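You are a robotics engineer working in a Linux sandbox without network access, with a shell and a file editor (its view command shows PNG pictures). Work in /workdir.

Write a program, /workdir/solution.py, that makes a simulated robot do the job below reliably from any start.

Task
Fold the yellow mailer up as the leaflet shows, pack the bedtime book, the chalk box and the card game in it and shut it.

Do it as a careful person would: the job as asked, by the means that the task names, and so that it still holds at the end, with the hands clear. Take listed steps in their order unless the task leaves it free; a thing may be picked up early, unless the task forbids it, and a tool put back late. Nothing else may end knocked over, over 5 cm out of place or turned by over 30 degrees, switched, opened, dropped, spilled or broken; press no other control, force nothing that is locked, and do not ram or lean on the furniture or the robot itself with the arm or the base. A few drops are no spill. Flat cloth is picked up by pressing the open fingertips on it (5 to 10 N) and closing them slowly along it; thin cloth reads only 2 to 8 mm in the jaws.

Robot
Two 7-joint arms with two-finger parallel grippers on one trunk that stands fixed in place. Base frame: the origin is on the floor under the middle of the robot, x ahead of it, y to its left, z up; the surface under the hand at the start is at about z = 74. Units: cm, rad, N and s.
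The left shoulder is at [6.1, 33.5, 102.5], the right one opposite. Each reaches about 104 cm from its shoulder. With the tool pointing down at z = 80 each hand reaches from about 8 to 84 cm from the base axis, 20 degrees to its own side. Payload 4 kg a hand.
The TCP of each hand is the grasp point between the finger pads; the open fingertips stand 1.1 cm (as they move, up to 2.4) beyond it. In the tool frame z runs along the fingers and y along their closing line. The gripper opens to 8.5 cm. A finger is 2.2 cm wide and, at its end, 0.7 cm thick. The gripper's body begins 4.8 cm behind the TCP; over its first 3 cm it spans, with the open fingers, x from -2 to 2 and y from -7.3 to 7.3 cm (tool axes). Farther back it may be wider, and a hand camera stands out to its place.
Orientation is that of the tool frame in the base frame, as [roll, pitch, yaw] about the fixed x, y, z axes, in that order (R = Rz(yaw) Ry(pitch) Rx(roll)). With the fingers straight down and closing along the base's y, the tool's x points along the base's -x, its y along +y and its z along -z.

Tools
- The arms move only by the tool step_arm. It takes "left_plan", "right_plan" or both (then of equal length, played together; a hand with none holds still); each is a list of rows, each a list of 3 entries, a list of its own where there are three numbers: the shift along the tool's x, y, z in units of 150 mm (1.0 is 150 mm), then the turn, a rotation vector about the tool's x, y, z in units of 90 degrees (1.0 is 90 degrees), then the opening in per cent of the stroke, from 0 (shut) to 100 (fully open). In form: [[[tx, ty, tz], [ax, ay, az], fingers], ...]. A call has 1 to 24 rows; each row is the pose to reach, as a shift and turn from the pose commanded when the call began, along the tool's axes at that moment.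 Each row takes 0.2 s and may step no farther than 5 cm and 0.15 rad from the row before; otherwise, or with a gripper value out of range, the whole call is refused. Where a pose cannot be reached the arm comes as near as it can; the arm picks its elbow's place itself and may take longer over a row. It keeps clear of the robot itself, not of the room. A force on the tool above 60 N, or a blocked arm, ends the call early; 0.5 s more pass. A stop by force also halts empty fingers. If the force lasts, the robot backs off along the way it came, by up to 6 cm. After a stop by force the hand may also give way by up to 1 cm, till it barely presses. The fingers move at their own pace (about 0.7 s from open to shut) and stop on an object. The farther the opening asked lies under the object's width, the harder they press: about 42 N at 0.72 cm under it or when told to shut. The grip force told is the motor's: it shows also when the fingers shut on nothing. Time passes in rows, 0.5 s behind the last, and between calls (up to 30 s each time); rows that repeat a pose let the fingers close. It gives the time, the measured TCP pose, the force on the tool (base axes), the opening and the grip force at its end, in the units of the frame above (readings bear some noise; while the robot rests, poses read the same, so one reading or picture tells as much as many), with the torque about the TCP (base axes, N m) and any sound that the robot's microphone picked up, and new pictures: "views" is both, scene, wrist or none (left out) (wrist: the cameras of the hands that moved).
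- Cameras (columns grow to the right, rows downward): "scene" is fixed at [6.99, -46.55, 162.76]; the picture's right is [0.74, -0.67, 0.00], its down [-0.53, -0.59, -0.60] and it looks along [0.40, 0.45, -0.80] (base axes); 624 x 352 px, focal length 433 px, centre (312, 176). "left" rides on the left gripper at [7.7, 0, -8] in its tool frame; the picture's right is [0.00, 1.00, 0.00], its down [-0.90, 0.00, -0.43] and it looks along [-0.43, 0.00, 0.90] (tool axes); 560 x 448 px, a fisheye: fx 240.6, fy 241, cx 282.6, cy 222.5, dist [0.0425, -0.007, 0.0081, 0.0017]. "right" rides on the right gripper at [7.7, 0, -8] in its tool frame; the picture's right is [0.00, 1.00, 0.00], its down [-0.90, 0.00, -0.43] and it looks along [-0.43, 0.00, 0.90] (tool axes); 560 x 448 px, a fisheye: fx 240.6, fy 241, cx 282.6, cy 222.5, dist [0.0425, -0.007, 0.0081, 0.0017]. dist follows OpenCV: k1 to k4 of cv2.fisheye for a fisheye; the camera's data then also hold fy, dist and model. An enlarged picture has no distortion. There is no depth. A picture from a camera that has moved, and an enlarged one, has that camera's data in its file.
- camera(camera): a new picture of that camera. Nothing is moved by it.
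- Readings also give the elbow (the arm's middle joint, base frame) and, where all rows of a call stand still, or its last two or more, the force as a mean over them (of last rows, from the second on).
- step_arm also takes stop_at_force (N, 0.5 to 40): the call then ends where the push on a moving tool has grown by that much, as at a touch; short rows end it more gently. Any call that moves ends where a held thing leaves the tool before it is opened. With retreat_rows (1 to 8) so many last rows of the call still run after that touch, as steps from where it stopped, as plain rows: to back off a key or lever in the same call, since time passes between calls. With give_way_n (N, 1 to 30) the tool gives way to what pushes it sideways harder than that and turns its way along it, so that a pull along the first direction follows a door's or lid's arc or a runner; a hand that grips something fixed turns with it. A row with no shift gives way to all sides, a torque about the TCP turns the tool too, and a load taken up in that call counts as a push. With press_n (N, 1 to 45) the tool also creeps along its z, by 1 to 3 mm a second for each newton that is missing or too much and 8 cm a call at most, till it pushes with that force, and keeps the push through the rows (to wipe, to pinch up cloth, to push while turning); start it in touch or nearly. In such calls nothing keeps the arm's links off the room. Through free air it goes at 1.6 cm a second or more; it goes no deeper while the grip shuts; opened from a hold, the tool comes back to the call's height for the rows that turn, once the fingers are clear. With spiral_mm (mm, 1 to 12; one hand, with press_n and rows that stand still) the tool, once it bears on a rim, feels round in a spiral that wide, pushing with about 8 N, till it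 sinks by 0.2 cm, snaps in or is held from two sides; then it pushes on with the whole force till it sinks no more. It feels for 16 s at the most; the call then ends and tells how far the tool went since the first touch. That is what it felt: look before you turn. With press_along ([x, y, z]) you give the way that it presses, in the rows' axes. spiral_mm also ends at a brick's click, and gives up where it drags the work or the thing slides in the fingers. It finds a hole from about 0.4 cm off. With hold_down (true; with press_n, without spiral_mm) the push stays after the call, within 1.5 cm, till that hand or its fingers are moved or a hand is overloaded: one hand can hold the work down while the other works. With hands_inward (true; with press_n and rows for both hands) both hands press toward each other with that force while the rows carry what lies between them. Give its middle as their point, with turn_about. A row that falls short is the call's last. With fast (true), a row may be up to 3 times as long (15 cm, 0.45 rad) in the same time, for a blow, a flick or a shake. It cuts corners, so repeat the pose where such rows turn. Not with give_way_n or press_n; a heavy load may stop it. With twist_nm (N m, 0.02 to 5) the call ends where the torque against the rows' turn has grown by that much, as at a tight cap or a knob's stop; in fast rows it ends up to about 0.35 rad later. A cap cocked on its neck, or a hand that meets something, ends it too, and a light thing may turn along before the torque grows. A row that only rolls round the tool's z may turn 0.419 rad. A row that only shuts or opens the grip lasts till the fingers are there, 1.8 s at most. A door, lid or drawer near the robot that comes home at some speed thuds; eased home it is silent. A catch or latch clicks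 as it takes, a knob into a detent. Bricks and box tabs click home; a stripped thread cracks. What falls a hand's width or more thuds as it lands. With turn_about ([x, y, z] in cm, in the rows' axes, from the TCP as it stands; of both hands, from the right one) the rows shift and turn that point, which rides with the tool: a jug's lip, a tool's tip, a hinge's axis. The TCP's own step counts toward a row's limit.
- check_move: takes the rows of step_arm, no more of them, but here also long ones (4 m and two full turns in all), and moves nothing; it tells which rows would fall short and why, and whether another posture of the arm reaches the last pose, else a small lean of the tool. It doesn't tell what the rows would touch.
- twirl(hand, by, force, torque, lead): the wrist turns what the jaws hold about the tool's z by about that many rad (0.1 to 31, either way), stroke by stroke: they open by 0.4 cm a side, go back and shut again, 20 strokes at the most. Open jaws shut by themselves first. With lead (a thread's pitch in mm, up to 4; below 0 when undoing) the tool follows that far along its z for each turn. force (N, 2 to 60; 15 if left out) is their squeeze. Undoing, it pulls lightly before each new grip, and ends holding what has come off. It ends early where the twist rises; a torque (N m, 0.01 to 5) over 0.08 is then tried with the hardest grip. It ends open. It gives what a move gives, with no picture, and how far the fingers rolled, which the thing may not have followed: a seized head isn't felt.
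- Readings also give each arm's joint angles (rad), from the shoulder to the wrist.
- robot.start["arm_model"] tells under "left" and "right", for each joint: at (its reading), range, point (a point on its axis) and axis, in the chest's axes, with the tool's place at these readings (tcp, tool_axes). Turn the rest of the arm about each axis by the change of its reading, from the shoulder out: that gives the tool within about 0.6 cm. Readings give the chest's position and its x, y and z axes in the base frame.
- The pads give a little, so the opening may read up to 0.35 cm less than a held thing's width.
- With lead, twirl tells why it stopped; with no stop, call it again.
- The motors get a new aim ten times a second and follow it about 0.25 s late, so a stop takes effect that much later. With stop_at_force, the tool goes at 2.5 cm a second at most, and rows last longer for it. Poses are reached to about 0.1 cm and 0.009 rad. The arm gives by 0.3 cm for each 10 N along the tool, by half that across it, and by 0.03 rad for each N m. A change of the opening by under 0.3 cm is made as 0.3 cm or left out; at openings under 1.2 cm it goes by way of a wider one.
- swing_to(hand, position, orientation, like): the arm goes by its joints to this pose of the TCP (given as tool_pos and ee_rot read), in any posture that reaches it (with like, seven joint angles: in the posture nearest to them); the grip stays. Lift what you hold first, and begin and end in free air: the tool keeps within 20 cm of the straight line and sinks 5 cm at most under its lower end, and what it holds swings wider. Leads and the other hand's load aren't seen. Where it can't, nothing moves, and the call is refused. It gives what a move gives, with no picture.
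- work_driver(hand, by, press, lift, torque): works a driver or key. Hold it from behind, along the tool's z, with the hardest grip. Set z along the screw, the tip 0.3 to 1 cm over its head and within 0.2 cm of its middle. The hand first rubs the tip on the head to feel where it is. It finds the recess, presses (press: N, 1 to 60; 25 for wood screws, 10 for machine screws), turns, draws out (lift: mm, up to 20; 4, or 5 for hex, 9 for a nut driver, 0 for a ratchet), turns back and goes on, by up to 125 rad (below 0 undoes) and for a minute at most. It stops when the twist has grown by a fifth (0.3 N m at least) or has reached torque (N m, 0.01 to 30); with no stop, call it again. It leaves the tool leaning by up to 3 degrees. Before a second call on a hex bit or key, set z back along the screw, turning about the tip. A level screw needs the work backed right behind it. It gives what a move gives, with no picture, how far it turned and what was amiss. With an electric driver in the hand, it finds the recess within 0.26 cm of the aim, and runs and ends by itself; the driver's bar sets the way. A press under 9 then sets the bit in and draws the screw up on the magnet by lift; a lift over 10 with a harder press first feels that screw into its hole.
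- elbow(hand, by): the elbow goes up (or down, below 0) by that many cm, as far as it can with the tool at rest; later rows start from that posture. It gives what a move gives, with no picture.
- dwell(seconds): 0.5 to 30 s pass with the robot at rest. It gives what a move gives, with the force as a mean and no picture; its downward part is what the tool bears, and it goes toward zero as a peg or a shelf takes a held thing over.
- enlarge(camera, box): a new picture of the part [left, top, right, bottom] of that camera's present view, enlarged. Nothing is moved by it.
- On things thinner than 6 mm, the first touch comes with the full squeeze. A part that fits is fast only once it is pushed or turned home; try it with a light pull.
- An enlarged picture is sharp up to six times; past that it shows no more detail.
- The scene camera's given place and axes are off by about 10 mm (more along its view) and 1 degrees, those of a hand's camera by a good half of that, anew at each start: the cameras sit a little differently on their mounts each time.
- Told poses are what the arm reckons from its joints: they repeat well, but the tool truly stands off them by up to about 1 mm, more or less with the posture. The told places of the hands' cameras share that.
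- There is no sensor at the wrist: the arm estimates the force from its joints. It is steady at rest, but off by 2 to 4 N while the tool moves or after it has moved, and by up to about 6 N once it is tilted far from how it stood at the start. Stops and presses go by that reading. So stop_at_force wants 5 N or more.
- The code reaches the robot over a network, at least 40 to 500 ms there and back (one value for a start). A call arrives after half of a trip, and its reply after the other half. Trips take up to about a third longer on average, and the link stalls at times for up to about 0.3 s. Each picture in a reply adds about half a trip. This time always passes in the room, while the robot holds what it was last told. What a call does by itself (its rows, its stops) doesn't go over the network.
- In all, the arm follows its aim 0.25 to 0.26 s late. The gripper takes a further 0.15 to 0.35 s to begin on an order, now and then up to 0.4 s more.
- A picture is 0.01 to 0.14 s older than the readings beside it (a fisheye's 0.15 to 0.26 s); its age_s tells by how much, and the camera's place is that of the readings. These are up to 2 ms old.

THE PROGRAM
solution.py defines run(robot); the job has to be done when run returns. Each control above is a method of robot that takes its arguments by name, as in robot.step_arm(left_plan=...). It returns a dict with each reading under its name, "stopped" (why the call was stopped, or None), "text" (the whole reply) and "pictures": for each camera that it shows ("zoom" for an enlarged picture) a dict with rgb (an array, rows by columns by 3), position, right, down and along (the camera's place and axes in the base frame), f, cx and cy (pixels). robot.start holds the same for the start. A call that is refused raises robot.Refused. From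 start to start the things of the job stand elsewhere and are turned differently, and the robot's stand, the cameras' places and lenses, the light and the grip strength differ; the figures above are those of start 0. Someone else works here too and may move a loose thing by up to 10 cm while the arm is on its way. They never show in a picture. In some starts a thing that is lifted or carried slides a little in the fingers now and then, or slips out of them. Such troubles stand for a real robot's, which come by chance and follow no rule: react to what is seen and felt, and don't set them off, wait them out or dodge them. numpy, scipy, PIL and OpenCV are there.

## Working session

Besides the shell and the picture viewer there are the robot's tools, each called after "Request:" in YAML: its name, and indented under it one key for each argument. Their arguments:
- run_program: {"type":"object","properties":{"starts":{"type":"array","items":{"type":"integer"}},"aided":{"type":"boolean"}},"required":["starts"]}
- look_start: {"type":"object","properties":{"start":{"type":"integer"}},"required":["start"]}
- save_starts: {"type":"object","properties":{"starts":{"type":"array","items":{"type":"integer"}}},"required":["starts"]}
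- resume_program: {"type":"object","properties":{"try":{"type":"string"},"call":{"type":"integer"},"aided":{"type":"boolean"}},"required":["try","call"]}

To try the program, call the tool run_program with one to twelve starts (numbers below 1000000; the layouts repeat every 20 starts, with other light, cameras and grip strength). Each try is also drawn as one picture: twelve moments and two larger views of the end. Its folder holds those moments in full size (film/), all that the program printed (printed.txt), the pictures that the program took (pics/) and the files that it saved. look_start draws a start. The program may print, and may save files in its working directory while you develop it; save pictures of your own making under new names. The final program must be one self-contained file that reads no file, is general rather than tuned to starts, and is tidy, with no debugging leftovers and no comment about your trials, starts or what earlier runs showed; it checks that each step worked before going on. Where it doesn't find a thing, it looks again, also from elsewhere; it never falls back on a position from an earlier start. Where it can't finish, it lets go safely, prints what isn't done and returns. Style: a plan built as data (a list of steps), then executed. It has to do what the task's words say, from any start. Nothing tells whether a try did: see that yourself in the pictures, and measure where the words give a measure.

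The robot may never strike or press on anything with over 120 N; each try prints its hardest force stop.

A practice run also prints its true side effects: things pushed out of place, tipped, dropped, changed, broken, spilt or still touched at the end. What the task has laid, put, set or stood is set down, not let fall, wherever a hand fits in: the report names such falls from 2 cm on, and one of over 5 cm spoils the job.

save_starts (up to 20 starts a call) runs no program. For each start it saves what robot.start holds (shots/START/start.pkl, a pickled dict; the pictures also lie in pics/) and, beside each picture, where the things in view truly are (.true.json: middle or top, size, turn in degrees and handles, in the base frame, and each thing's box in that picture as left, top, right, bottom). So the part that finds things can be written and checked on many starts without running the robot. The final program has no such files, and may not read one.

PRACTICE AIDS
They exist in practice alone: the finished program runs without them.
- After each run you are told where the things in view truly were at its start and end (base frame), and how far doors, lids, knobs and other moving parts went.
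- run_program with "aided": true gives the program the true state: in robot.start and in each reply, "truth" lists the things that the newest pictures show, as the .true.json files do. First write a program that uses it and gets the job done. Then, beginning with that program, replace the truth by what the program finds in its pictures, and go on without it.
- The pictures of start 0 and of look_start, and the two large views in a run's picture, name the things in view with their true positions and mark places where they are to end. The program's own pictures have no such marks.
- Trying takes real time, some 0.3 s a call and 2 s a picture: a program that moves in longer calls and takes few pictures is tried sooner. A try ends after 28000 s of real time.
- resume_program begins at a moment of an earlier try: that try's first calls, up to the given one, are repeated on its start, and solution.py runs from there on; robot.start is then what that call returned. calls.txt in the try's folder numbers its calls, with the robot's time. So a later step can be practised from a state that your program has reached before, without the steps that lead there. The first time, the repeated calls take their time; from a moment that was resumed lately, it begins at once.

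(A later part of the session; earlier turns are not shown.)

```bash
cd /workdir && sed -n '/STEP 1 /,/STEP 3/p' runs/041_start11/log.txt | grep -vE "left the tool" | cut -c1-110 | sed -n '2,19p;24,34p'; sed -n '/STEP 14/,/STEP 15/p' runs/041_start11/log.txt | cut -c1-120 | sed -E 's/\(47[^)]*\)//' | head -10; grep -A9 "STEP 2" runs/041_start1[38]/log.txt | grep lift_edge | cut -c26-110
```

```text
[12] square:14 t16 L[-3  2 17] g2.0 e118 R[-3 -3 14] g2.0 e129 (51.1 26.1 0.0 -43 t0)   
[13] square:15 t20 L[10  4 18] g2.1 e129 R[-3 -4 12] g2.0 e115 (48.8 28.5 0.0 -2 t0)   
[15] square:18 t25 L[ 0  2 -3] g8.5 e125 R[ 2  0 -1] g8.5 e138 (48.6 28.5 0.1 -1 t0)   
LOOK2 (48.6 28.3 -1.4) q0.98 err [-0.02, -0.17] -0.4 
LOOK2 (48.6 28.3 -1.4) q0.98 err [-0.01, -0.17] -0.4 
STEP 2 raise the front wall
[20] raise_front:12 t32 L[-2  2 29] g5.2 e115 (48.6 28.5 0.0 -1 t0)   
LOOK1 (48.6 28.3 -1.5) q0.95 err [-0.04, -0.18] -0.5 rfe -3/0
[22] lift_edge:11 t38 R[-13  -4   7] g0.0 e121 (48.6 28.5 0.0 -1 t0)   
[23] lift_edge:13 t41 R[ 0  0 -2] g0.0 e122 (49.1 28.5 0.0 0 t0)   
[24] lift_edge:14 t45 L[ 1  1 28] g5.2 e115 R[ 0  0 -2] g0.0 e122 (49.1 28.5 0.0 0 t0)   
[25] lift_edge:15 t47 R[ 2  2 -1] g0.0 e123 (49.1 28.5 0.0 0 t0)   
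[26] lift_edge:11 t50 R[-4  1  4] g0.0 e122 (49.1 28.5 0.0 0 t0)   
[27] lift_edge:13 t55 R[0 1 0] g0.0 e122 (49.1 28.5 0.0 0 t0)   
[28] lift_edge:14 t58 L[ 1  1 28] g5.2 e115 R[0 1 0] g0.0 e122 (49.1 28.5 0.0 0 t0)   
[29] lift_edge:15 t60 R[ 1  0 -1] g0.0 e124 (49.1 28.5 0.0 0 t0)   
[31] raise_front:14 t63 R[1 0 0] g0.0 e124 (49.0 28.5 0.1 0 t0)   
[32] raise_front:14 t65 L[-4  4 27] g5.2 e113 (49.0 28.5 0.0 0 t0)   
[38] raise_front:21 t92 L[ 0  1 -4] g8.5 e125 (49.0 28.5 0.1 0 t0)   
LOOK2 (49.0 28.3 -0.4) q0.98 err [0.01, -0.19] -0.4 
raise the front wall: the fold stands at -1 degrees
[41] recover:5 t94 L[ 0  2 -3] g8.5 e125 R[0 2 2] g8.5 e138 (49.0 28.5 0.1 0 t0)   
LOOK2 (49.0 28.3 -0.4) q0.98 err [0.04, -0.2] -0.4 
[44] raise_front:12 t100 L[-4  4 30] g5.2 e115 (49.0 28.5 0.0 0 t0)   
LOOK1 (49.0 28.3 -0.5) q0.95 err [-0.01, -0.19] -0.5 rfe -8/0
[46] lift_edge:11 t106 R[-13  -2   6] g0.0 e121 (49.0 28.5 0.0 0 t0)   
[47] lift_edge:13 t109 R[-12   0  -1] g0.0 e122 (49.3 28.5 0.0 0 t0) f=20  
[48] lift_edge:14 t113 L[ 0  4 30] g5.2 e115 R[-12  -2   0] g0.0 e122 (49.3 28.5 0.0 0 t0)   
[49] lift_edge:15 t116 R[ 0  0 -1] g0.0 e123 (49.3 28.5 0.0 0 t0) f=7  
STEP 14 pack the card game
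[277] seek:2 t656 R[ 0  2 -2] g8.5 e139    
GIFT card 0.59 [ 46.9 -11.4  76. ] 79 err [ 0.  -0.1 -0.1]
[279] pick_up:11 t659 R[ 0  0 -1] g8.5 e138    
GIFT card 0.76 [ 47.  -11.4  76. ] 79 err [ 0.1 -0.1 -0.1]
[281] pick_up:11 t661 R[0 1 1] g8.5 e135    
GIFT card 0.58 [47.3 -7.7 69. ] 175 err [ 0.4  3.6 -7.1]
[283] pick_up:17 t666 R[-4 12 34] g8.5 e131   card[45.1, -8.7, 75.3] y75 t0  
[284] pick_up:18 t667 R[-1  0  7] g8.2 e131   !["stopped in row 4 (right hand): the force on the too
pack the card game: stopped in row 4 (right hand): the force on the tool changed by as much as was asked; the commanded 
[22] lift_edge:11 t32 R[-16   0   8] g0.0 e128 (42.6 18.6 0.0 -2 t0)   
[23] lift_edge:13 t36 R[-16  -2   1] g0.0 e129 (42.8 18.6 0.0 -1 t0) f=21  
[24] lift_edge:14 t39 L[ 1  2 40] g5.2 e122 R[-15  -1   2] g0.0 e129 (42.8 18.6 0.0 -
[25] lift_edge:15 t41 R[-1  0 -1] g0.0 e130 (42.8 18.6 0.0 -1 t0) f=7  
[26] lift_edge:11 t44 R[-16  -2   8] g0.0 e128 (42.8 18.6 0.0 -1 t0)   
[27] lift_edge:13 t48 R[-10   0   7] g0.0 e130 (42.9 18.6 0.0 -1 t0) f=58  
[28] lift_edge:14 t52 L[ 1  1 40] g5.2 e122 R[-10   0   7] g0.0 e130 (42.9 18.6 0.0 -
[21] lift_edge:11 t31 R[-13  -4   8] g0.0 e123 (47.0 27.4 0.0 2 t0)   
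[22] lift_edge:13 t34 R[-12  -2   0] g0.0 e124 (47.3 27.5 0.0 3 t0) f=20  
[23] lift_edge:14 t38 L[-3  2 34] g5.3 e119 R[-12  -3   0] g0.0 e124 (47.3 27.5 0.0 3
[24] lift_edge:15 t39 R[2 0 0] g0.0 e125 (47.3 27.5 0.0 3 t0) f=6  
[25] lift_edge:11 t42 R[-12  -2   8] g0.0 e124 (47.3 27.5 0.0 3 t0)   
[26] lift_edge:13 t46 R[-9 -2  6] g0.0 e125 (47.4 27.5 0.0 3 t0) f=55  
[27] lift_edge:14 t50 L[-3  2 34] g5.3 e119 R[-9 -2  6] g0.0 e125 (47.4 27.5 0.0 3 t0
```

```bash
cd /workdir && wc -l src/*.py && cat src/p1_core.py src/p2_model.py
```

```text
   80 src/dev.py
  151 src/p1_core.py
  111 src/p2_model.py
  321 src/p3_eyes.py
  181 src/p4_job.py
  199 src/p5_fold.py
  101 src/p6_pack.py
   76 src/p7_close.py
   81 src/p8_plan.py
 1301 total
"""Fold the yellow mailer as its leaflet shows, pack the three gifts and shut it."""
import re
from collections import namedtuple
from functools import cached_property
from itertools import product

import cv2
import numpy as np
from scipy.optimize import least_squares
from scipy.spatial.transform import Rotation

HANDS = {1: "left", -1: "right"}  # a side is +1 (left) or -1 (right)
LEFT, RIGHT = 1, -1
OPEN = 8.5
UP = np.array([0.0, 0.0, 1.0])


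class Failed(Exception):
    """A step did not come out as it should."""


# ---------------------------------------------------------------- geometry

def vec(*values):
    return np.array(values, float)


def unit(v):
    return np.asarray(v, float) / np.linalg.norm(v)


def cos(degrees):
    return np.cos(np.radians(degrees))


def sin(degrees):
    return np.sin(np.radians(degrees))


def turn(axis, degrees):
    return cv2.Rodrigues(unit(axis) * np.radians(degrees))[0]


def tool_axes(wrist, camera):
    """Orientation of a hand whose wrist and camera lie in these directions from its fingers."""
    z = -unit(wrist)
    x = unit(camera - z * (z @ camera))
    return np.column_stack([x, np.cross(z, x), z])


def tip_reach(gap):
    """How far the fingertips stand beyond the TCP: they swing on links as the jaws open."""
    return np.sqrt(5.715 ** 2 - (gap / 2 - 0.55) ** 2) - 3.27


# ---------------------------------------------------------------- arms

Way = namedtuple("Way", "pos rot gap step")  # a TCP pose, the jaws' gap, cm per row to get there


def tip_way(point, rot, gap, step=4.0, finger=None):
    """Put the fingertips' middle at a point, or the pad of the finger that lies toward `finger`."""
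    side = 0.0 if finger is None else np.sign(rot[:, 1] @ finger)
    return Way(point - rot @ vec(0, side * gap / 2, tip_reach(gap)), rot, gap, step)


class Arms:
    """Moves the hands through waypoints and keeps their latest readings."""

    def __init__(self, robot):
        self.robot = robot
        self.last = robot.start
        self.aim = {}
        self.clicks = 0
        for side in HANDS:
            self.resync(side, min(self.gap(side), OPEN))

    def note(self, reply):
        self.last = reply
        self.clicks += sum(line.count("click") for line in re.findall(r"heard:.*", reply["text"]))

    def read(self, side, name):
        return np.array(self.last[f"{HANDS[side]}_{name}"], float)

    def gap(self, side):
        return float(self.read(side, "finger_gap"))

    def resync(self, side, gap):
        rot = Rotation.from_euler("xyz", self.read(side, "ee_rot")).as_matrix()
        self.aim[side] = Way(self.read(side, "tool_pos"), rot, gap, 4.0)

    def rows(self, side, ways):
        rows, at = [], self.aim[side]
        for way in ways:
            twist = Rotation.from_matrix(at.rot.T @ way.rot).as_rotvec()
            count = max(1, int(np.ceil(np.linalg.norm(way.pos - at.pos) / way.step - 1e-6)),
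                        int(np.ceil(np.linalg.norm(twist) / 0.14)))
            for share in np.arange(1, count + 1) / count:
                rows.append(way._replace(pos=at.pos + share * (way.pos - at.pos),
                                         rot=at.rot @ Rotation.from_rotvec(share * twist).as_matrix()))
            at = way
        return rows

    def play(self, plans, options):
        """One call of step_arm with these rows for each side."""
        call = dict(options)
        for side, rows in plans.items():
            at = self.aim[side]
            call[f"{HANDS[side]}_plan"] = [
                [(at.rot.T @ (row.pos - at.pos) / 15).tolist(),
                 (Rotation.from_matrix(at.rot.T @ row.rot).as_rotvec() / (np.pi / 2)).tolist(),
                 float(np.clip(100 * row.gap / OPEN, 0, 100))] for row in rows]
        self.note(self.robot.step_arm(**call))
        self.aim.update({side: rows[-1] for side, rows in plans.items()})
        short = [side for side, hand in HANDS.items()
                 if self.last["stopped"] or f"{hand} hand out of reach" in self.last["text"]]
        for side in short:
            self.resync(side, self.aim[side].gap)
        return not short

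    def move(self, paths, carrying=False, **options):
        """Play {side: waypoints} together. Returns False if the robot stopped short.

        The robot also stops when a flap that the fingers merely touched leaves them;
        unless something is being carried, the path then goes on from that row."""
        while any(paths.values()):
            paths = {side: self.rows(side, ways) for side, ways in paths.items() if ways}
            done = min(24, max(len(rows) for rows in paths.values()))
            idle = {side: [way] for side, way in self.aim.items() if side not in paths}
            if not self.play({side: (rows + [rows[-1]] * 24)[:done] for side, rows in paths.items()}, options):
                let_go = re.search(r"row (\d+).*left the tool", self.last["stopped"] or "")
                if carrying or not let_go:
                    return False
                if idle:
                    self.play(idle, {})
                done = int(let_go.group(1)) - 1
            paths = {side: rows[done:] for side, rows in paths.items()}
        return True

    def go(self, side, *ways, **options):
        self.together({side: ways}, **options)

    def together(self, paths, **options):
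        if not self.move(paths, **options):
            raise Failed(self.last["stopped"] or "a pose was out of reach")

    def jaws(self, side, gap):
        self.go(side, self.aim[side]._replace(gap=gap))

    def wait(self, seconds):
        self.note(self.robot.dwell(seconds=seconds))


# ---------------------------------------------------------------- the mailer

# The mailer's frame: origin under the middle of its base, u toward the lid, v to the left, z up.
# A panel hangs on its parent by a crease through `hinge` and lies flat in the direction `out`.
Panel = namedtuple("Panel", "parent hinge out outline")
CARD = 0.3
TABLE = 74.0


def mirrored(half):
    return half + [(u, -v) for u, v in reversed(half)]


def blank():
    panels = {
        "base": Panel(None, (0, 0), (1, 0), mirrored([(-6.15, 9.83), (6.15, 9.83)])),
        "front": Panel("base", (-6.15, 0), (-1, 0), mirrored([(-13.45, 9.5), (-6.15, 9.5)])),
        "back": Panel("base", (6.15, 0), (1, 0), mirrored([(6.15, 9.5), (13.45, 9.5)])),
        "lid": Panel("back", (13.45, 0), (1, 0), mirrored([(13.45, 8.7), (25.39, 8.7)])),
        "tuck": Panel("lid", (25.39, 0), (1, 0),
                      mirrored([(25.39, 8.25), (30.3, 8.25), (31.6, 7.75), (32.15, 6.4)])),
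    }
    ear = [(6.45, 9.5), (6.45, 15.13), (11.9, 15.13), (13.15, 12.7), (13.15, 9.5)]
    wing = [(13.75, 8.7), (13.95, 10.2), (14.7, 11.8), (16.3, 13.55), (18.5, 15.05), (22.5, 15.05),
            (24.9, 8.7)]
    for side, hand in HANDS.items():
        for name, parent, hinge, outline in [
            ("front ear", "front", (-6.15, 9.5), [(-u, v) for u, v in ear]),
            ("back ear", "back", (6.15, 9.5), ear),
            ("wing", "lid", (13.45, 8.7), wing),
            ("outer", "base", (0, 9.83), [(-6.25, 9.83), (-6.25, 17.12), (6.25, 17.12), (6.25, 9.83)]),
            ("top", f"{hand} outer", (0, 17.12), [(-5.9, 17.12), (-5.9, 17.82), (5.9, 17.82), (5.9, 17.12)]),
            ("inner", f"{hand} top", (0, 17.82), [(-5.9, 17.82), (-5.75, 24.95), (5.75, 24.95), (5.9, 17.82)]),
        ]:
            panels[f"{hand} {name}"] = Panel(parent, (hinge[0], side * hinge[1]), (0, side),
                                             [(u, side * v) for u, v in outline])
    return panels


PANELS = blank()


class Crease(namedtuple("Crease", "point out up")):
    """A crease in the room: its flap points along `out` when flat and along `up` at 90 degrees."""

    def toward(self, angle):
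        return self.out * cos(angle) + self.up * sin(angle)

    def at(self, angle, radius, behind=0.0):
        """A point of the flap at this angle, or `behind` its outer face."""
        return self.point + self.toward(angle) * radius + self.toward(angle - 90) * behind

    def moved(self, shift):
        return self._replace(point=self.point + shift)


class Mailer:
    """Where the mailer lies and how far each crease is folded (degrees)."""

    def __init__(self, origin, yaw, angles=()):
        self.origin, self.yaw = np.array(origin, float), yaw
        self.angles = dict.fromkeys(PANELS, 0.0)
        self.angles.update(angles)

    @property
    def rot(self):
        return turn(UP, self.yaw)

    def along(self, u, v, z):
        return self.rot @ vec(u, v, z)

    def at(self, u, v, z):
        return self.origin + self.along(u, v, z)

    def folded(self, angles):
        return Mailer(self.origin, self.yaw, {**self.angles, **angles})

    def changed(self, change, creases=()):
        """Shifted in x and y, turned, and folded further at these creases, by the values in `change`."""
        angles = {name: self.angles[name] + by for name, by in zip(creases, change[3:])}
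        return Mailer(self.origin + vec(*change[:2], 0), self.yaw + change[2], {**self.angles, **angles})

    def frames(self):
        """For each panel, the rotation and shift that take its flat points (u, v, 0) into the room."""
        frames = {"base": (self.rot, self.origin + UP * CARD / 2)}
        for name, panel in PANELS.items():
            if panel.parent:
                rot, shift = frames[panel.parent]
                fold = turn((panel.out[1], -panel.out[0], 0), self.angles[name])
                hinge = vec(*panel.hinge, 0)
                frames[name] = (rot @ fold, shift + rot @ (hinge - fold @ hinge))
        return frames

    def crease(self, name):
        panel = PANELS[name]
        rot, shift = self.frames()[panel.parent]
        return Crease(rot @ vec(*panel.hinge, 0) + shift, rot @ vec(*panel.out, 0), rot[:, 2])


# ---------------------------------------------------------------- the gifts

# A gift's cover has one colour round a pale field.
Gift = namedtuple("Gift", "name size colour field")
Colour = namedtuple("Colour", "hue spread least_chroma")
Field = namedtuple("Field", "middle size corner_radius")
BOOK = Gift("bedtime book", (7.85, 5.55), Colour(274, 35, 0.02), Field((0.92, 0), (4.9, 3.9), 1.95))
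CHALK = Gift("chalk box", (9.2, 4.8), Colour(175, 35, 0.03), Field((0, -0.91), (8.26, 2.42), 0.5))
CARDS = Gift("card game", (8.8, 5.6), Colour(20, 17, 0.19), Field((0, -1.05), (7.84, 2.76), 0.5))
THICK = 1.6
```

```bash
cd /workdir && cat src/p3_eyes.py
```

```text
# ---------------------------------------------------------------- seeing

WELL_SEEN, CLEARLY_SEEN = 0.7, 0.88  # the agreement at which the mailer counts as found, and ends the search
GOOD_MATCH = 0.55  # the least likeness to its cover of a gift that counts as found


def sample(image, pixels):
    """The image's values at these pixels (any shape, ending in 2); 0 outside it."""
    grid = pixels.reshape(-1, pixels.shape[-2], 2).astype(np.float32)
    return cv2.remap(image, grid, None, cv2.INTER_LINEAR).reshape(pixels.shape[:-1] + image.shape[2:])


class View:
    """A hand camera's picture. `mount` corrects the camera's told place: a shift, then a turn."""

    def __init__(self, picture, mount):
        self.picture, self.mount = picture, mount
        self.told = np.column_stack([picture[axis] for axis in ("right", "down", "along")])
        rgb = cv2.GaussianBlur(np.asarray(picture["rgb"], np.float32), (0, 0), 0.7)
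        light = rgb.max(2)
        grey = (light - rgb.min(2) < 0.3 * light) & (light > 30)
        white = np.median(rgb[grey & (light >= np.percentile(light[grey], 60))], 0)
        self.rgb = rgb / white
        light = self.rgb.max(2)
        self.chroma = self.rgb[..., :2].min(2) - self.rgb[..., 2]
        yellowness = self.chroma / (light + 0.05)
        vivid = yellowness[(yellowness > 0.33) & (light > 0.5)]
        yellow = (yellowness > 0.72 * (np.median(vivid) if vivid.size else 0.5)) & (light > 0.12)
        self.yellow = np.float32(np.where(yellow, 1, np.where(light > 0.4, -1, 0)))  # dark: a hand may hide it

    @cached_property
    def edges(self):
        """For each pixel, the direction of the edge there (at twice its angle) times its clearness, 0 to 1."""
        shade = np.log(self.rgb[..., 1] + 0.05)
        x, y = cv2.Scharr(shade, -1, 1, 0, scale=1 / 32), cv2.Scharr(shade, -1, 0, 1, scale=1 / 32)
        tensor = cv2.GaussianBlur(np.dstack([x * x - y * y, 2 * x * y, x * x + y * y]), (0, 0), 0.8)
        return tensor[..., :2] / (tensor[..., 2:] + 0.06 ** 2)

    @cached_property
    def bare(self):
        """1 on the white table and the card, -1 on other things, 0 where it is too dark to tell."""
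        light = self.rgb.max(2)
        white = (self.rgb.min(2) > 0.78 * light) & (light > 0.4)
        return np.float32(np.where(white | (self.yellow > 0), 1, np.where(light > 0.3, -1, 0)))

    def tint(self, colour):
        """How clearly each pixel has this colour, 0 to 1."""
        hue, saturation, light = cv2.split(cv2.cvtColor(self.rgb, cv2.COLOR_RGB2HSV))
        chroma = (1 - abs(hue - colour.hue) / colour.spread) * saturation * light
        return np.clip((chroma - colour.least_chroma) / 0.17, 0, 1)

    def edge_match(self, pixels, normals):
        """How clearly an edge with each of these normals runs through each of these pixels."""
        x, y = normals[..., 0], normals[..., 1]
        return (sample(self.edges, pixels) * np.stack([x * x - y * y, 2 * x * y], -1)).sum(-1)

    def pose(self):
        return self.picture["position"] + self.told @ self.mount[:3], self.told @ cv2.Rodrigues(self.mount[3:])[0]

    def pixels(self, points):
        lens, (origin, axes) = self.picture, self.pose()
        seen = (points - origin) @ axes
        radius = np.hypot(seen[..., 0], seen[..., 1]) + 1e-9
        angle = np.minimum(np.arctan2(radius, seen[..., 2]), 1.7)
        bent = angle * np.polyval([*lens["dist"][::-1], 1], angle ** 2)
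        return seen[..., :2] * (bent / radius)[..., None] * (lens["f"], lens["fy"]) + (lens["cx"] - 0.5, lens["cy"] - 0.5)


def edge_points():
    """Points along the edges of all panels: each one's panel, flat place and outward direction."""
    points = []
    for index, panel in enumerate(PANELS.values()):
        corners = np.array([(u, v, 0) for u, v in panel.outline])
        following = np.roll(corners, -1, 0)
        sense = np.sign(np.cross(corners, following)[:, 2].sum())
        for a, b in zip(corners, following):
            count = int(np.ceil(np.linalg.norm(b - a) / 0.6))
            points += [(index, a + (b - a) * (k + 0.5) / count, sense * np.cross(unit(b - a), UP)) for k in range(count)]
    return map(np.array, zip(*points))


EDGE_PANEL, EDGE_FLAT, EDGE_OUTWARD = edge_points()
EDGE_SPLITS = np.flatnonzero(np.diff(EDGE_PANEL)) + 1


def edge_pixels(frames, view, beyond=0.0):
    """Where a view shows the edge points, or points that many cm beyond them."""
    rot, shift = (np.array(part)[EDGE_PANEL] for part in zip(*frames.values()))
    return view.pixels(np.einsum("nij,nj->ni", rot, EDGE_FLAT + beyond * EDGE_OUTWARD) + shift)


def edge_normals(pixels):
    ahead = np.vstack([np.roll(p, -1, 0) - np.roll(p, 1, 0) for p in np.split(pixels, EDGE_SPLITS)])
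    return ahead[:, ::-1] * (1, -1) / (np.linalg.norm(ahead, axis=1)[:, None] + 1e-9)


def silhouette(pixels, view):
    mask = np.zeros(view.yellow.shape, np.uint8)
    for polygon in np.split(np.int32(pixels * 16), EDGE_SPLITS):
        cv2.fillPoly(mask, [polygon], 1, shift=4)
    return mask


def overlap(box, views):
    """The yellow under the mailer's silhouette, less the other colours there, in square cm."""
    frames, total = box.frames(), 0.0
    for view in views:
        mask = silhouette(edge_pixels(frames, view), view)
        pixel_size = (view.picture["position"][2] - TABLE) / view.picture["f"]
        total += cv2.mean(view.yellow, mask)[0] * cv2.countNonZero(mask) * pixel_size ** 2
    return total


Rim = namedtuple("Rim", "shown found normals pixels")


def find_rim(box, view, reach):
    """For the edge points on the silhouette, the place within `reach` pixels where the yellow ends."""
    frames = box.frames()
    pixels = edge_pixels(frames, view)
    normals = edge_normals(pixels)
    normals *= np.sign((normals * (edge_pixels(frames, view, 0.1) - pixels)).sum(1))[:, None]
    steps = np.arange(-reach, reach + 0.1, 0.5)

    def across(image, offsets):
        return sample(image, pixels[:, None] + np.reshape(offsets, (-1, 1)) * normals[:, None])

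    free = across(np.float32(silhouette(pixels, view)), (2, 3.5, 5)).max(1) < 0.3
    drop = across(view.chroma, steps - 1) - across(view.chroma, steps + 1)
    ends = (across(view.yellow, steps - 2) > 0.5) & (across(view.yellow, steps + 2.5) < 0.5)
    best = np.argmax(drop * ends * (1 - 0.4 * abs(steps) / reach), 1)[:, None]
    peak = np.maximum(drop - 0.6 * np.take_along_axis(drop, best, 1), 0) * (abs(steps - steps[best]) < 1.6)
    offsets = (peak * steps).sum(1) / (peak.sum(1) + 1e-9)
    found = free & ((drop * ends).max(1) > 0.06)
    shown = free & (abs(across(view.yellow, (-3, 3))).min(1) > 0.5)
    return Rim(shown, found, normals[found], (pixels + offsets[:, None] * normals)[found])


def rim_errors(box, views, rims):
    frames = box.frames()
    return np.concatenate([((edge_pixels(frames, view)[rim.found] - rim.pixels) * rim.normals).sum(1)
                           for view, rim in zip(views, rims)])


def agreement(box, views):
    """The share of the silhouette in sight along which the yellow ends within two pixels."""
    rims = [find_rim(box, view, 2) for view in views]
    return sum((rim.found & rim.shown).sum() for rim in rims) / (sum(rim.shown.sum() for rim in rims) + 10)


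def climb(score, steps, rounds):
    """Look for the changes that give the highest score, one at a time, in ever smaller steps."""
    change = np.zeros(len(steps))
    best = score(change)
    for scale in rounds:
        for step in np.vstack([np.diag(steps), -np.diag(steps)]) * scale:
            while (tried := score(change + step)) > best:
                change, best = change + step, tried
    return change


def place_roughly(guess, views):
    """Slide and turn a guess onto the yellow."""
    return guess.changed(climb(lambda change: overlap(guess.changed(change), views), vec(1, 1, 4), (3, 2, 1, 1, 0.5, 0.25)))


def fold_roughly(guess, views, creases):
    """Fold a guess that lies nearly right onto the yellow, at those of these creases that move much of it."""
    creases = [name for name in creases if not name.endswith(("ear", "wing"))]

    def changed(change):
        return guess.changed(np.roll(change, 3), creases)

    def score(change):
        return overlap(changed(change), views) - 0.15 * abs(change[:-3]).sum()

    return changed(climb(score, vec(*[6] * len(creases), 0.5, 0.5, 2), (2, 1, 1, 0.5, 0.5, 0.25, 0.25)))


def fit_rim(guess, views, creases=(), mounts=()):
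    """Fit the mailer's place, these creases and these camera mounts to the rim of the yellow."""
    count = 3 + len(creases)
    spread = np.array([30, 30, 90] + [6] * len(creases) + [0.5, 0.5, 0.5, 0.01, 0.01, 0.01] * len(mounts))
    change = np.zeros(len(spread))

    def changed(change):
        for mount, value in zip(mounts, (change * spread)[count:].reshape(-1, 6)):
            mount[:] = value
        return guess.changed(change * spread, creases)

    for reach in (14, 7, 4, 2.5) if mounts else (7, 4, 2.5):
        rims = [find_rim(changed(change), view, reach) for view in views]
        change = least_squares(lambda change: np.r_[rim_errors(changed(change), views, rims), change], change,
                               loss="cauchy", f_scale=reach / 4, x_scale="jac", max_nfev=8).x
    return changed(change)


def flap_angle(box, view, name):
    """The fold of a flap that shows only against other card, from its edges."""
    panel = PANELS[name]
    free = (EDGE_PANEL == list(PANELS).index(name)) & ((EDGE_FLAT[:, :2] - panel.hinge) @ panel.out > 1.5)

    def match(angle):
        pixels = edge_pixels(box.folded({name: angle}).frames(), view)
        return np.maximum(view.edge_match(pixels[free], edge_normals(pixels)[free]), 0).mean()

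    return max(range(-40, 125), key=match)


def loose_creases(box, moving):
    """The creases that show in the silhouette and may stand otherwise than this."""
    angles = box.angles
    loose = {name for name in PANELS if angles[name] or name in moving}
    if angles["back"]:
        loose |= {"lid", "tuck", "left wing", "right wing"}
    for hand in HANDS.values():
        loose -= {f"{hand} {flap}" for flap in ("front ear", "back ear", "wing") if angles[f"{hand} {flap}"] > 70}
        if angles[f"{hand} inner"] > 90:
            loose -= {"front", "back", f"{hand} outer", f"{hand} top", f"{hand} inner"}
    return sorted(loose)


def track(box, folds, views):
    """Find the mailer near where it was, with these folds made in full, in part or not at all."""
    shapes = [box.folded({name: box.angles[name] + share * (angle - box.angles[name]) for name, angle in folds.items()})
              for share in ((1, 0.66, 0.33, 0) if folds else (1,))]

    def fitted(guesses):
        rough = [(rank, fold_roughly(guess, views, loose_creases(shapes[rank], folds))) for rank, guess in guesses]
        rank, guess = max(rough, key=lambda each: overlap(each[1], views) - 2 * each[0])
        return fit_rim(guess, views, loose_creases(shapes[rank], folds))

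    found = [fitted(enumerate(shapes))]
    for shifts in ([(0, 0, 0)], list(product((-7, 7), (-7, 7), (-20, 20)))):
        if agreement(found[-1], views) < CLEARLY_SEEN:
            found.append(fitted((rank, max((place_roughly(shape.changed(shift), views) for shift in shifts),
                                           key=lambda placed: overlap(placed, views)))
                                for rank, shape in enumerate(shapes)))
    seen = max(found, key=lambda seen: agreement(seen, views))
    if agreement(seen, views) < WELL_SEEN:
        raise Failed("the mailer is not to be seen in the shape it should have")
    return seen


Spot = namedtuple("Spot", "match middle heading")


def level_grid(middle, heading, size, cell):
    """A level field of points, `cell` apart; its first axis runs along the heading."""
    u, v = np.meshgrid(*[(np.arange(n) - (n - 1) / 2) * cell for n in np.round(np.divide(size, cell))], indexing="ij")
    return middle + np.dstack([u, v, 0 * u]) @ turn(UP, heading).T


def search(view, image, pattern, cell, middle, radius, headings):
    """For each heading, the place level with `middle` and within `radius` of it that is most like a pattern."""
    spots = []
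    for heading in headings:
        grid = level_grid(middle, heading, cell * np.array(pattern.shape) + 2 * radius, cell)
        grain = 0.15 * (-1) ** np.indices(grid.shape[:2]).sum(0)  # keeps faint likenesses from counting
        matches = cv2.matchTemplate(np.float32(sample(image, view.pixels(grid)) + grain), pattern, cv2.TM_CCOEFF_NORMED)
        i, j = np.unravel_index(matches.argmax(), matches.shape)
        spots.append(Spot(matches[i, j], grid[i:i + pattern.shape[0], j:j + pattern.shape[1]].mean((0, 1)), heading))
    return spots


def best_of(spots):
    return max(spots, key=lambda spot: spot.match)


def find_blank(views):
    """Find the flat blank anywhere on the table, roughly."""
    pattern, middle = np.zeros((53, 57), np.float32), vec(9, 0)
    for panel in PANELS.values():
        cv2.fillPoly(pattern, [np.int32((panel.outline - middle + (26, 28))[:, ::-1] * 16)], 1, shift=4)
    spot = best_of(best_of(search(view, view.yellow, pattern, 1.0, vec(55, 0, TABLE), 45, range(-180, 180, 8)))
                   for view in views)
    if spot.match < 0.5:
        raise Failed("the mailer is not to be seen")
    return place_roughly(Mailer(spot.middle - turn(UP, spot.heading) @ vec(*middle, 0), spot.heading), views)


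def table_limits(views, box):
    """The x of the table's near edge, and the y up to which things stand to the right of the blank."""
    grid = level_grid(vec(50, 0, TABLE), 0, (80, 100), 0.5)
    x, y = grid[..., 0], grid[..., 1]
    bare = sum(sample(view.bare, view.pixels(grid)) for view in views)
    edge = x[np.argmax((bare > 0).mean(1) > 0.5), 0]
    things = cv2.morphologyEx(np.uint8(bare < 0), cv2.MORPH_OPEN, np.ones((5, 5))) > 0
    return edge, y[things & (x > edge + 3) & (x < edge + 42) & (y < box.origin[1])].max(initial=-50)


def cover(gift, cell):
    """The pattern of a gift's colour seen from above, with a margin round it."""
    points = level_grid(np.zeros(3), 0, np.add(gift.size, 1.6), cell)[..., :2]

    def inside(middle, size, radius):
        over = abs(points - middle) - np.divide(size, 2) + radius
        distance = np.linalg.norm(np.maximum(over, 0), axis=2) + np.minimum(over.max(2), 0) - radius
        return np.clip(0.5 - distance / (1.5 * cell), 0, 1)

    return np.float32(inside((0, 0), gift.size, 0) - inside(*gift.field))


def find_gift(view, gift, near, radius, rise=0.0):
    """The middle of a gift's top face within `radius` of a point, or None. `rise`: how unsure its height is."""
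    tint, coarse, fine = view.tint(gift.colour), cover(gift, 0.35), cover(gift, 0.1)

    def refined(spot):
        ways = vec((1, 0, 0), (0, 1, 0), unit(view.pose()[0] - spot.middle) * (rise > 0))

        def moved(change):
            return search(view, tint, fine, 0.1, spot.middle + change[:3] @ ways, 0, [spot.heading + change[3]])[0]

        return moved(climb(lambda change: moved(change).match, vec(0.2, 0.2, 0.4, 3), (1, 1, 0.5, 0.5, 0.25)))

    spots = [spot for height in {-rise, 0, rise}
             for spot in search(view, tint, coarse, 0.35, near + height * UP, radius, range(0, 360, 8))]
    spot = best_of(map(refined, sorted(spots, key=lambda spot: spot.match)[-6:]))
    return spot if spot.match > GOOD_MATCH else None
```

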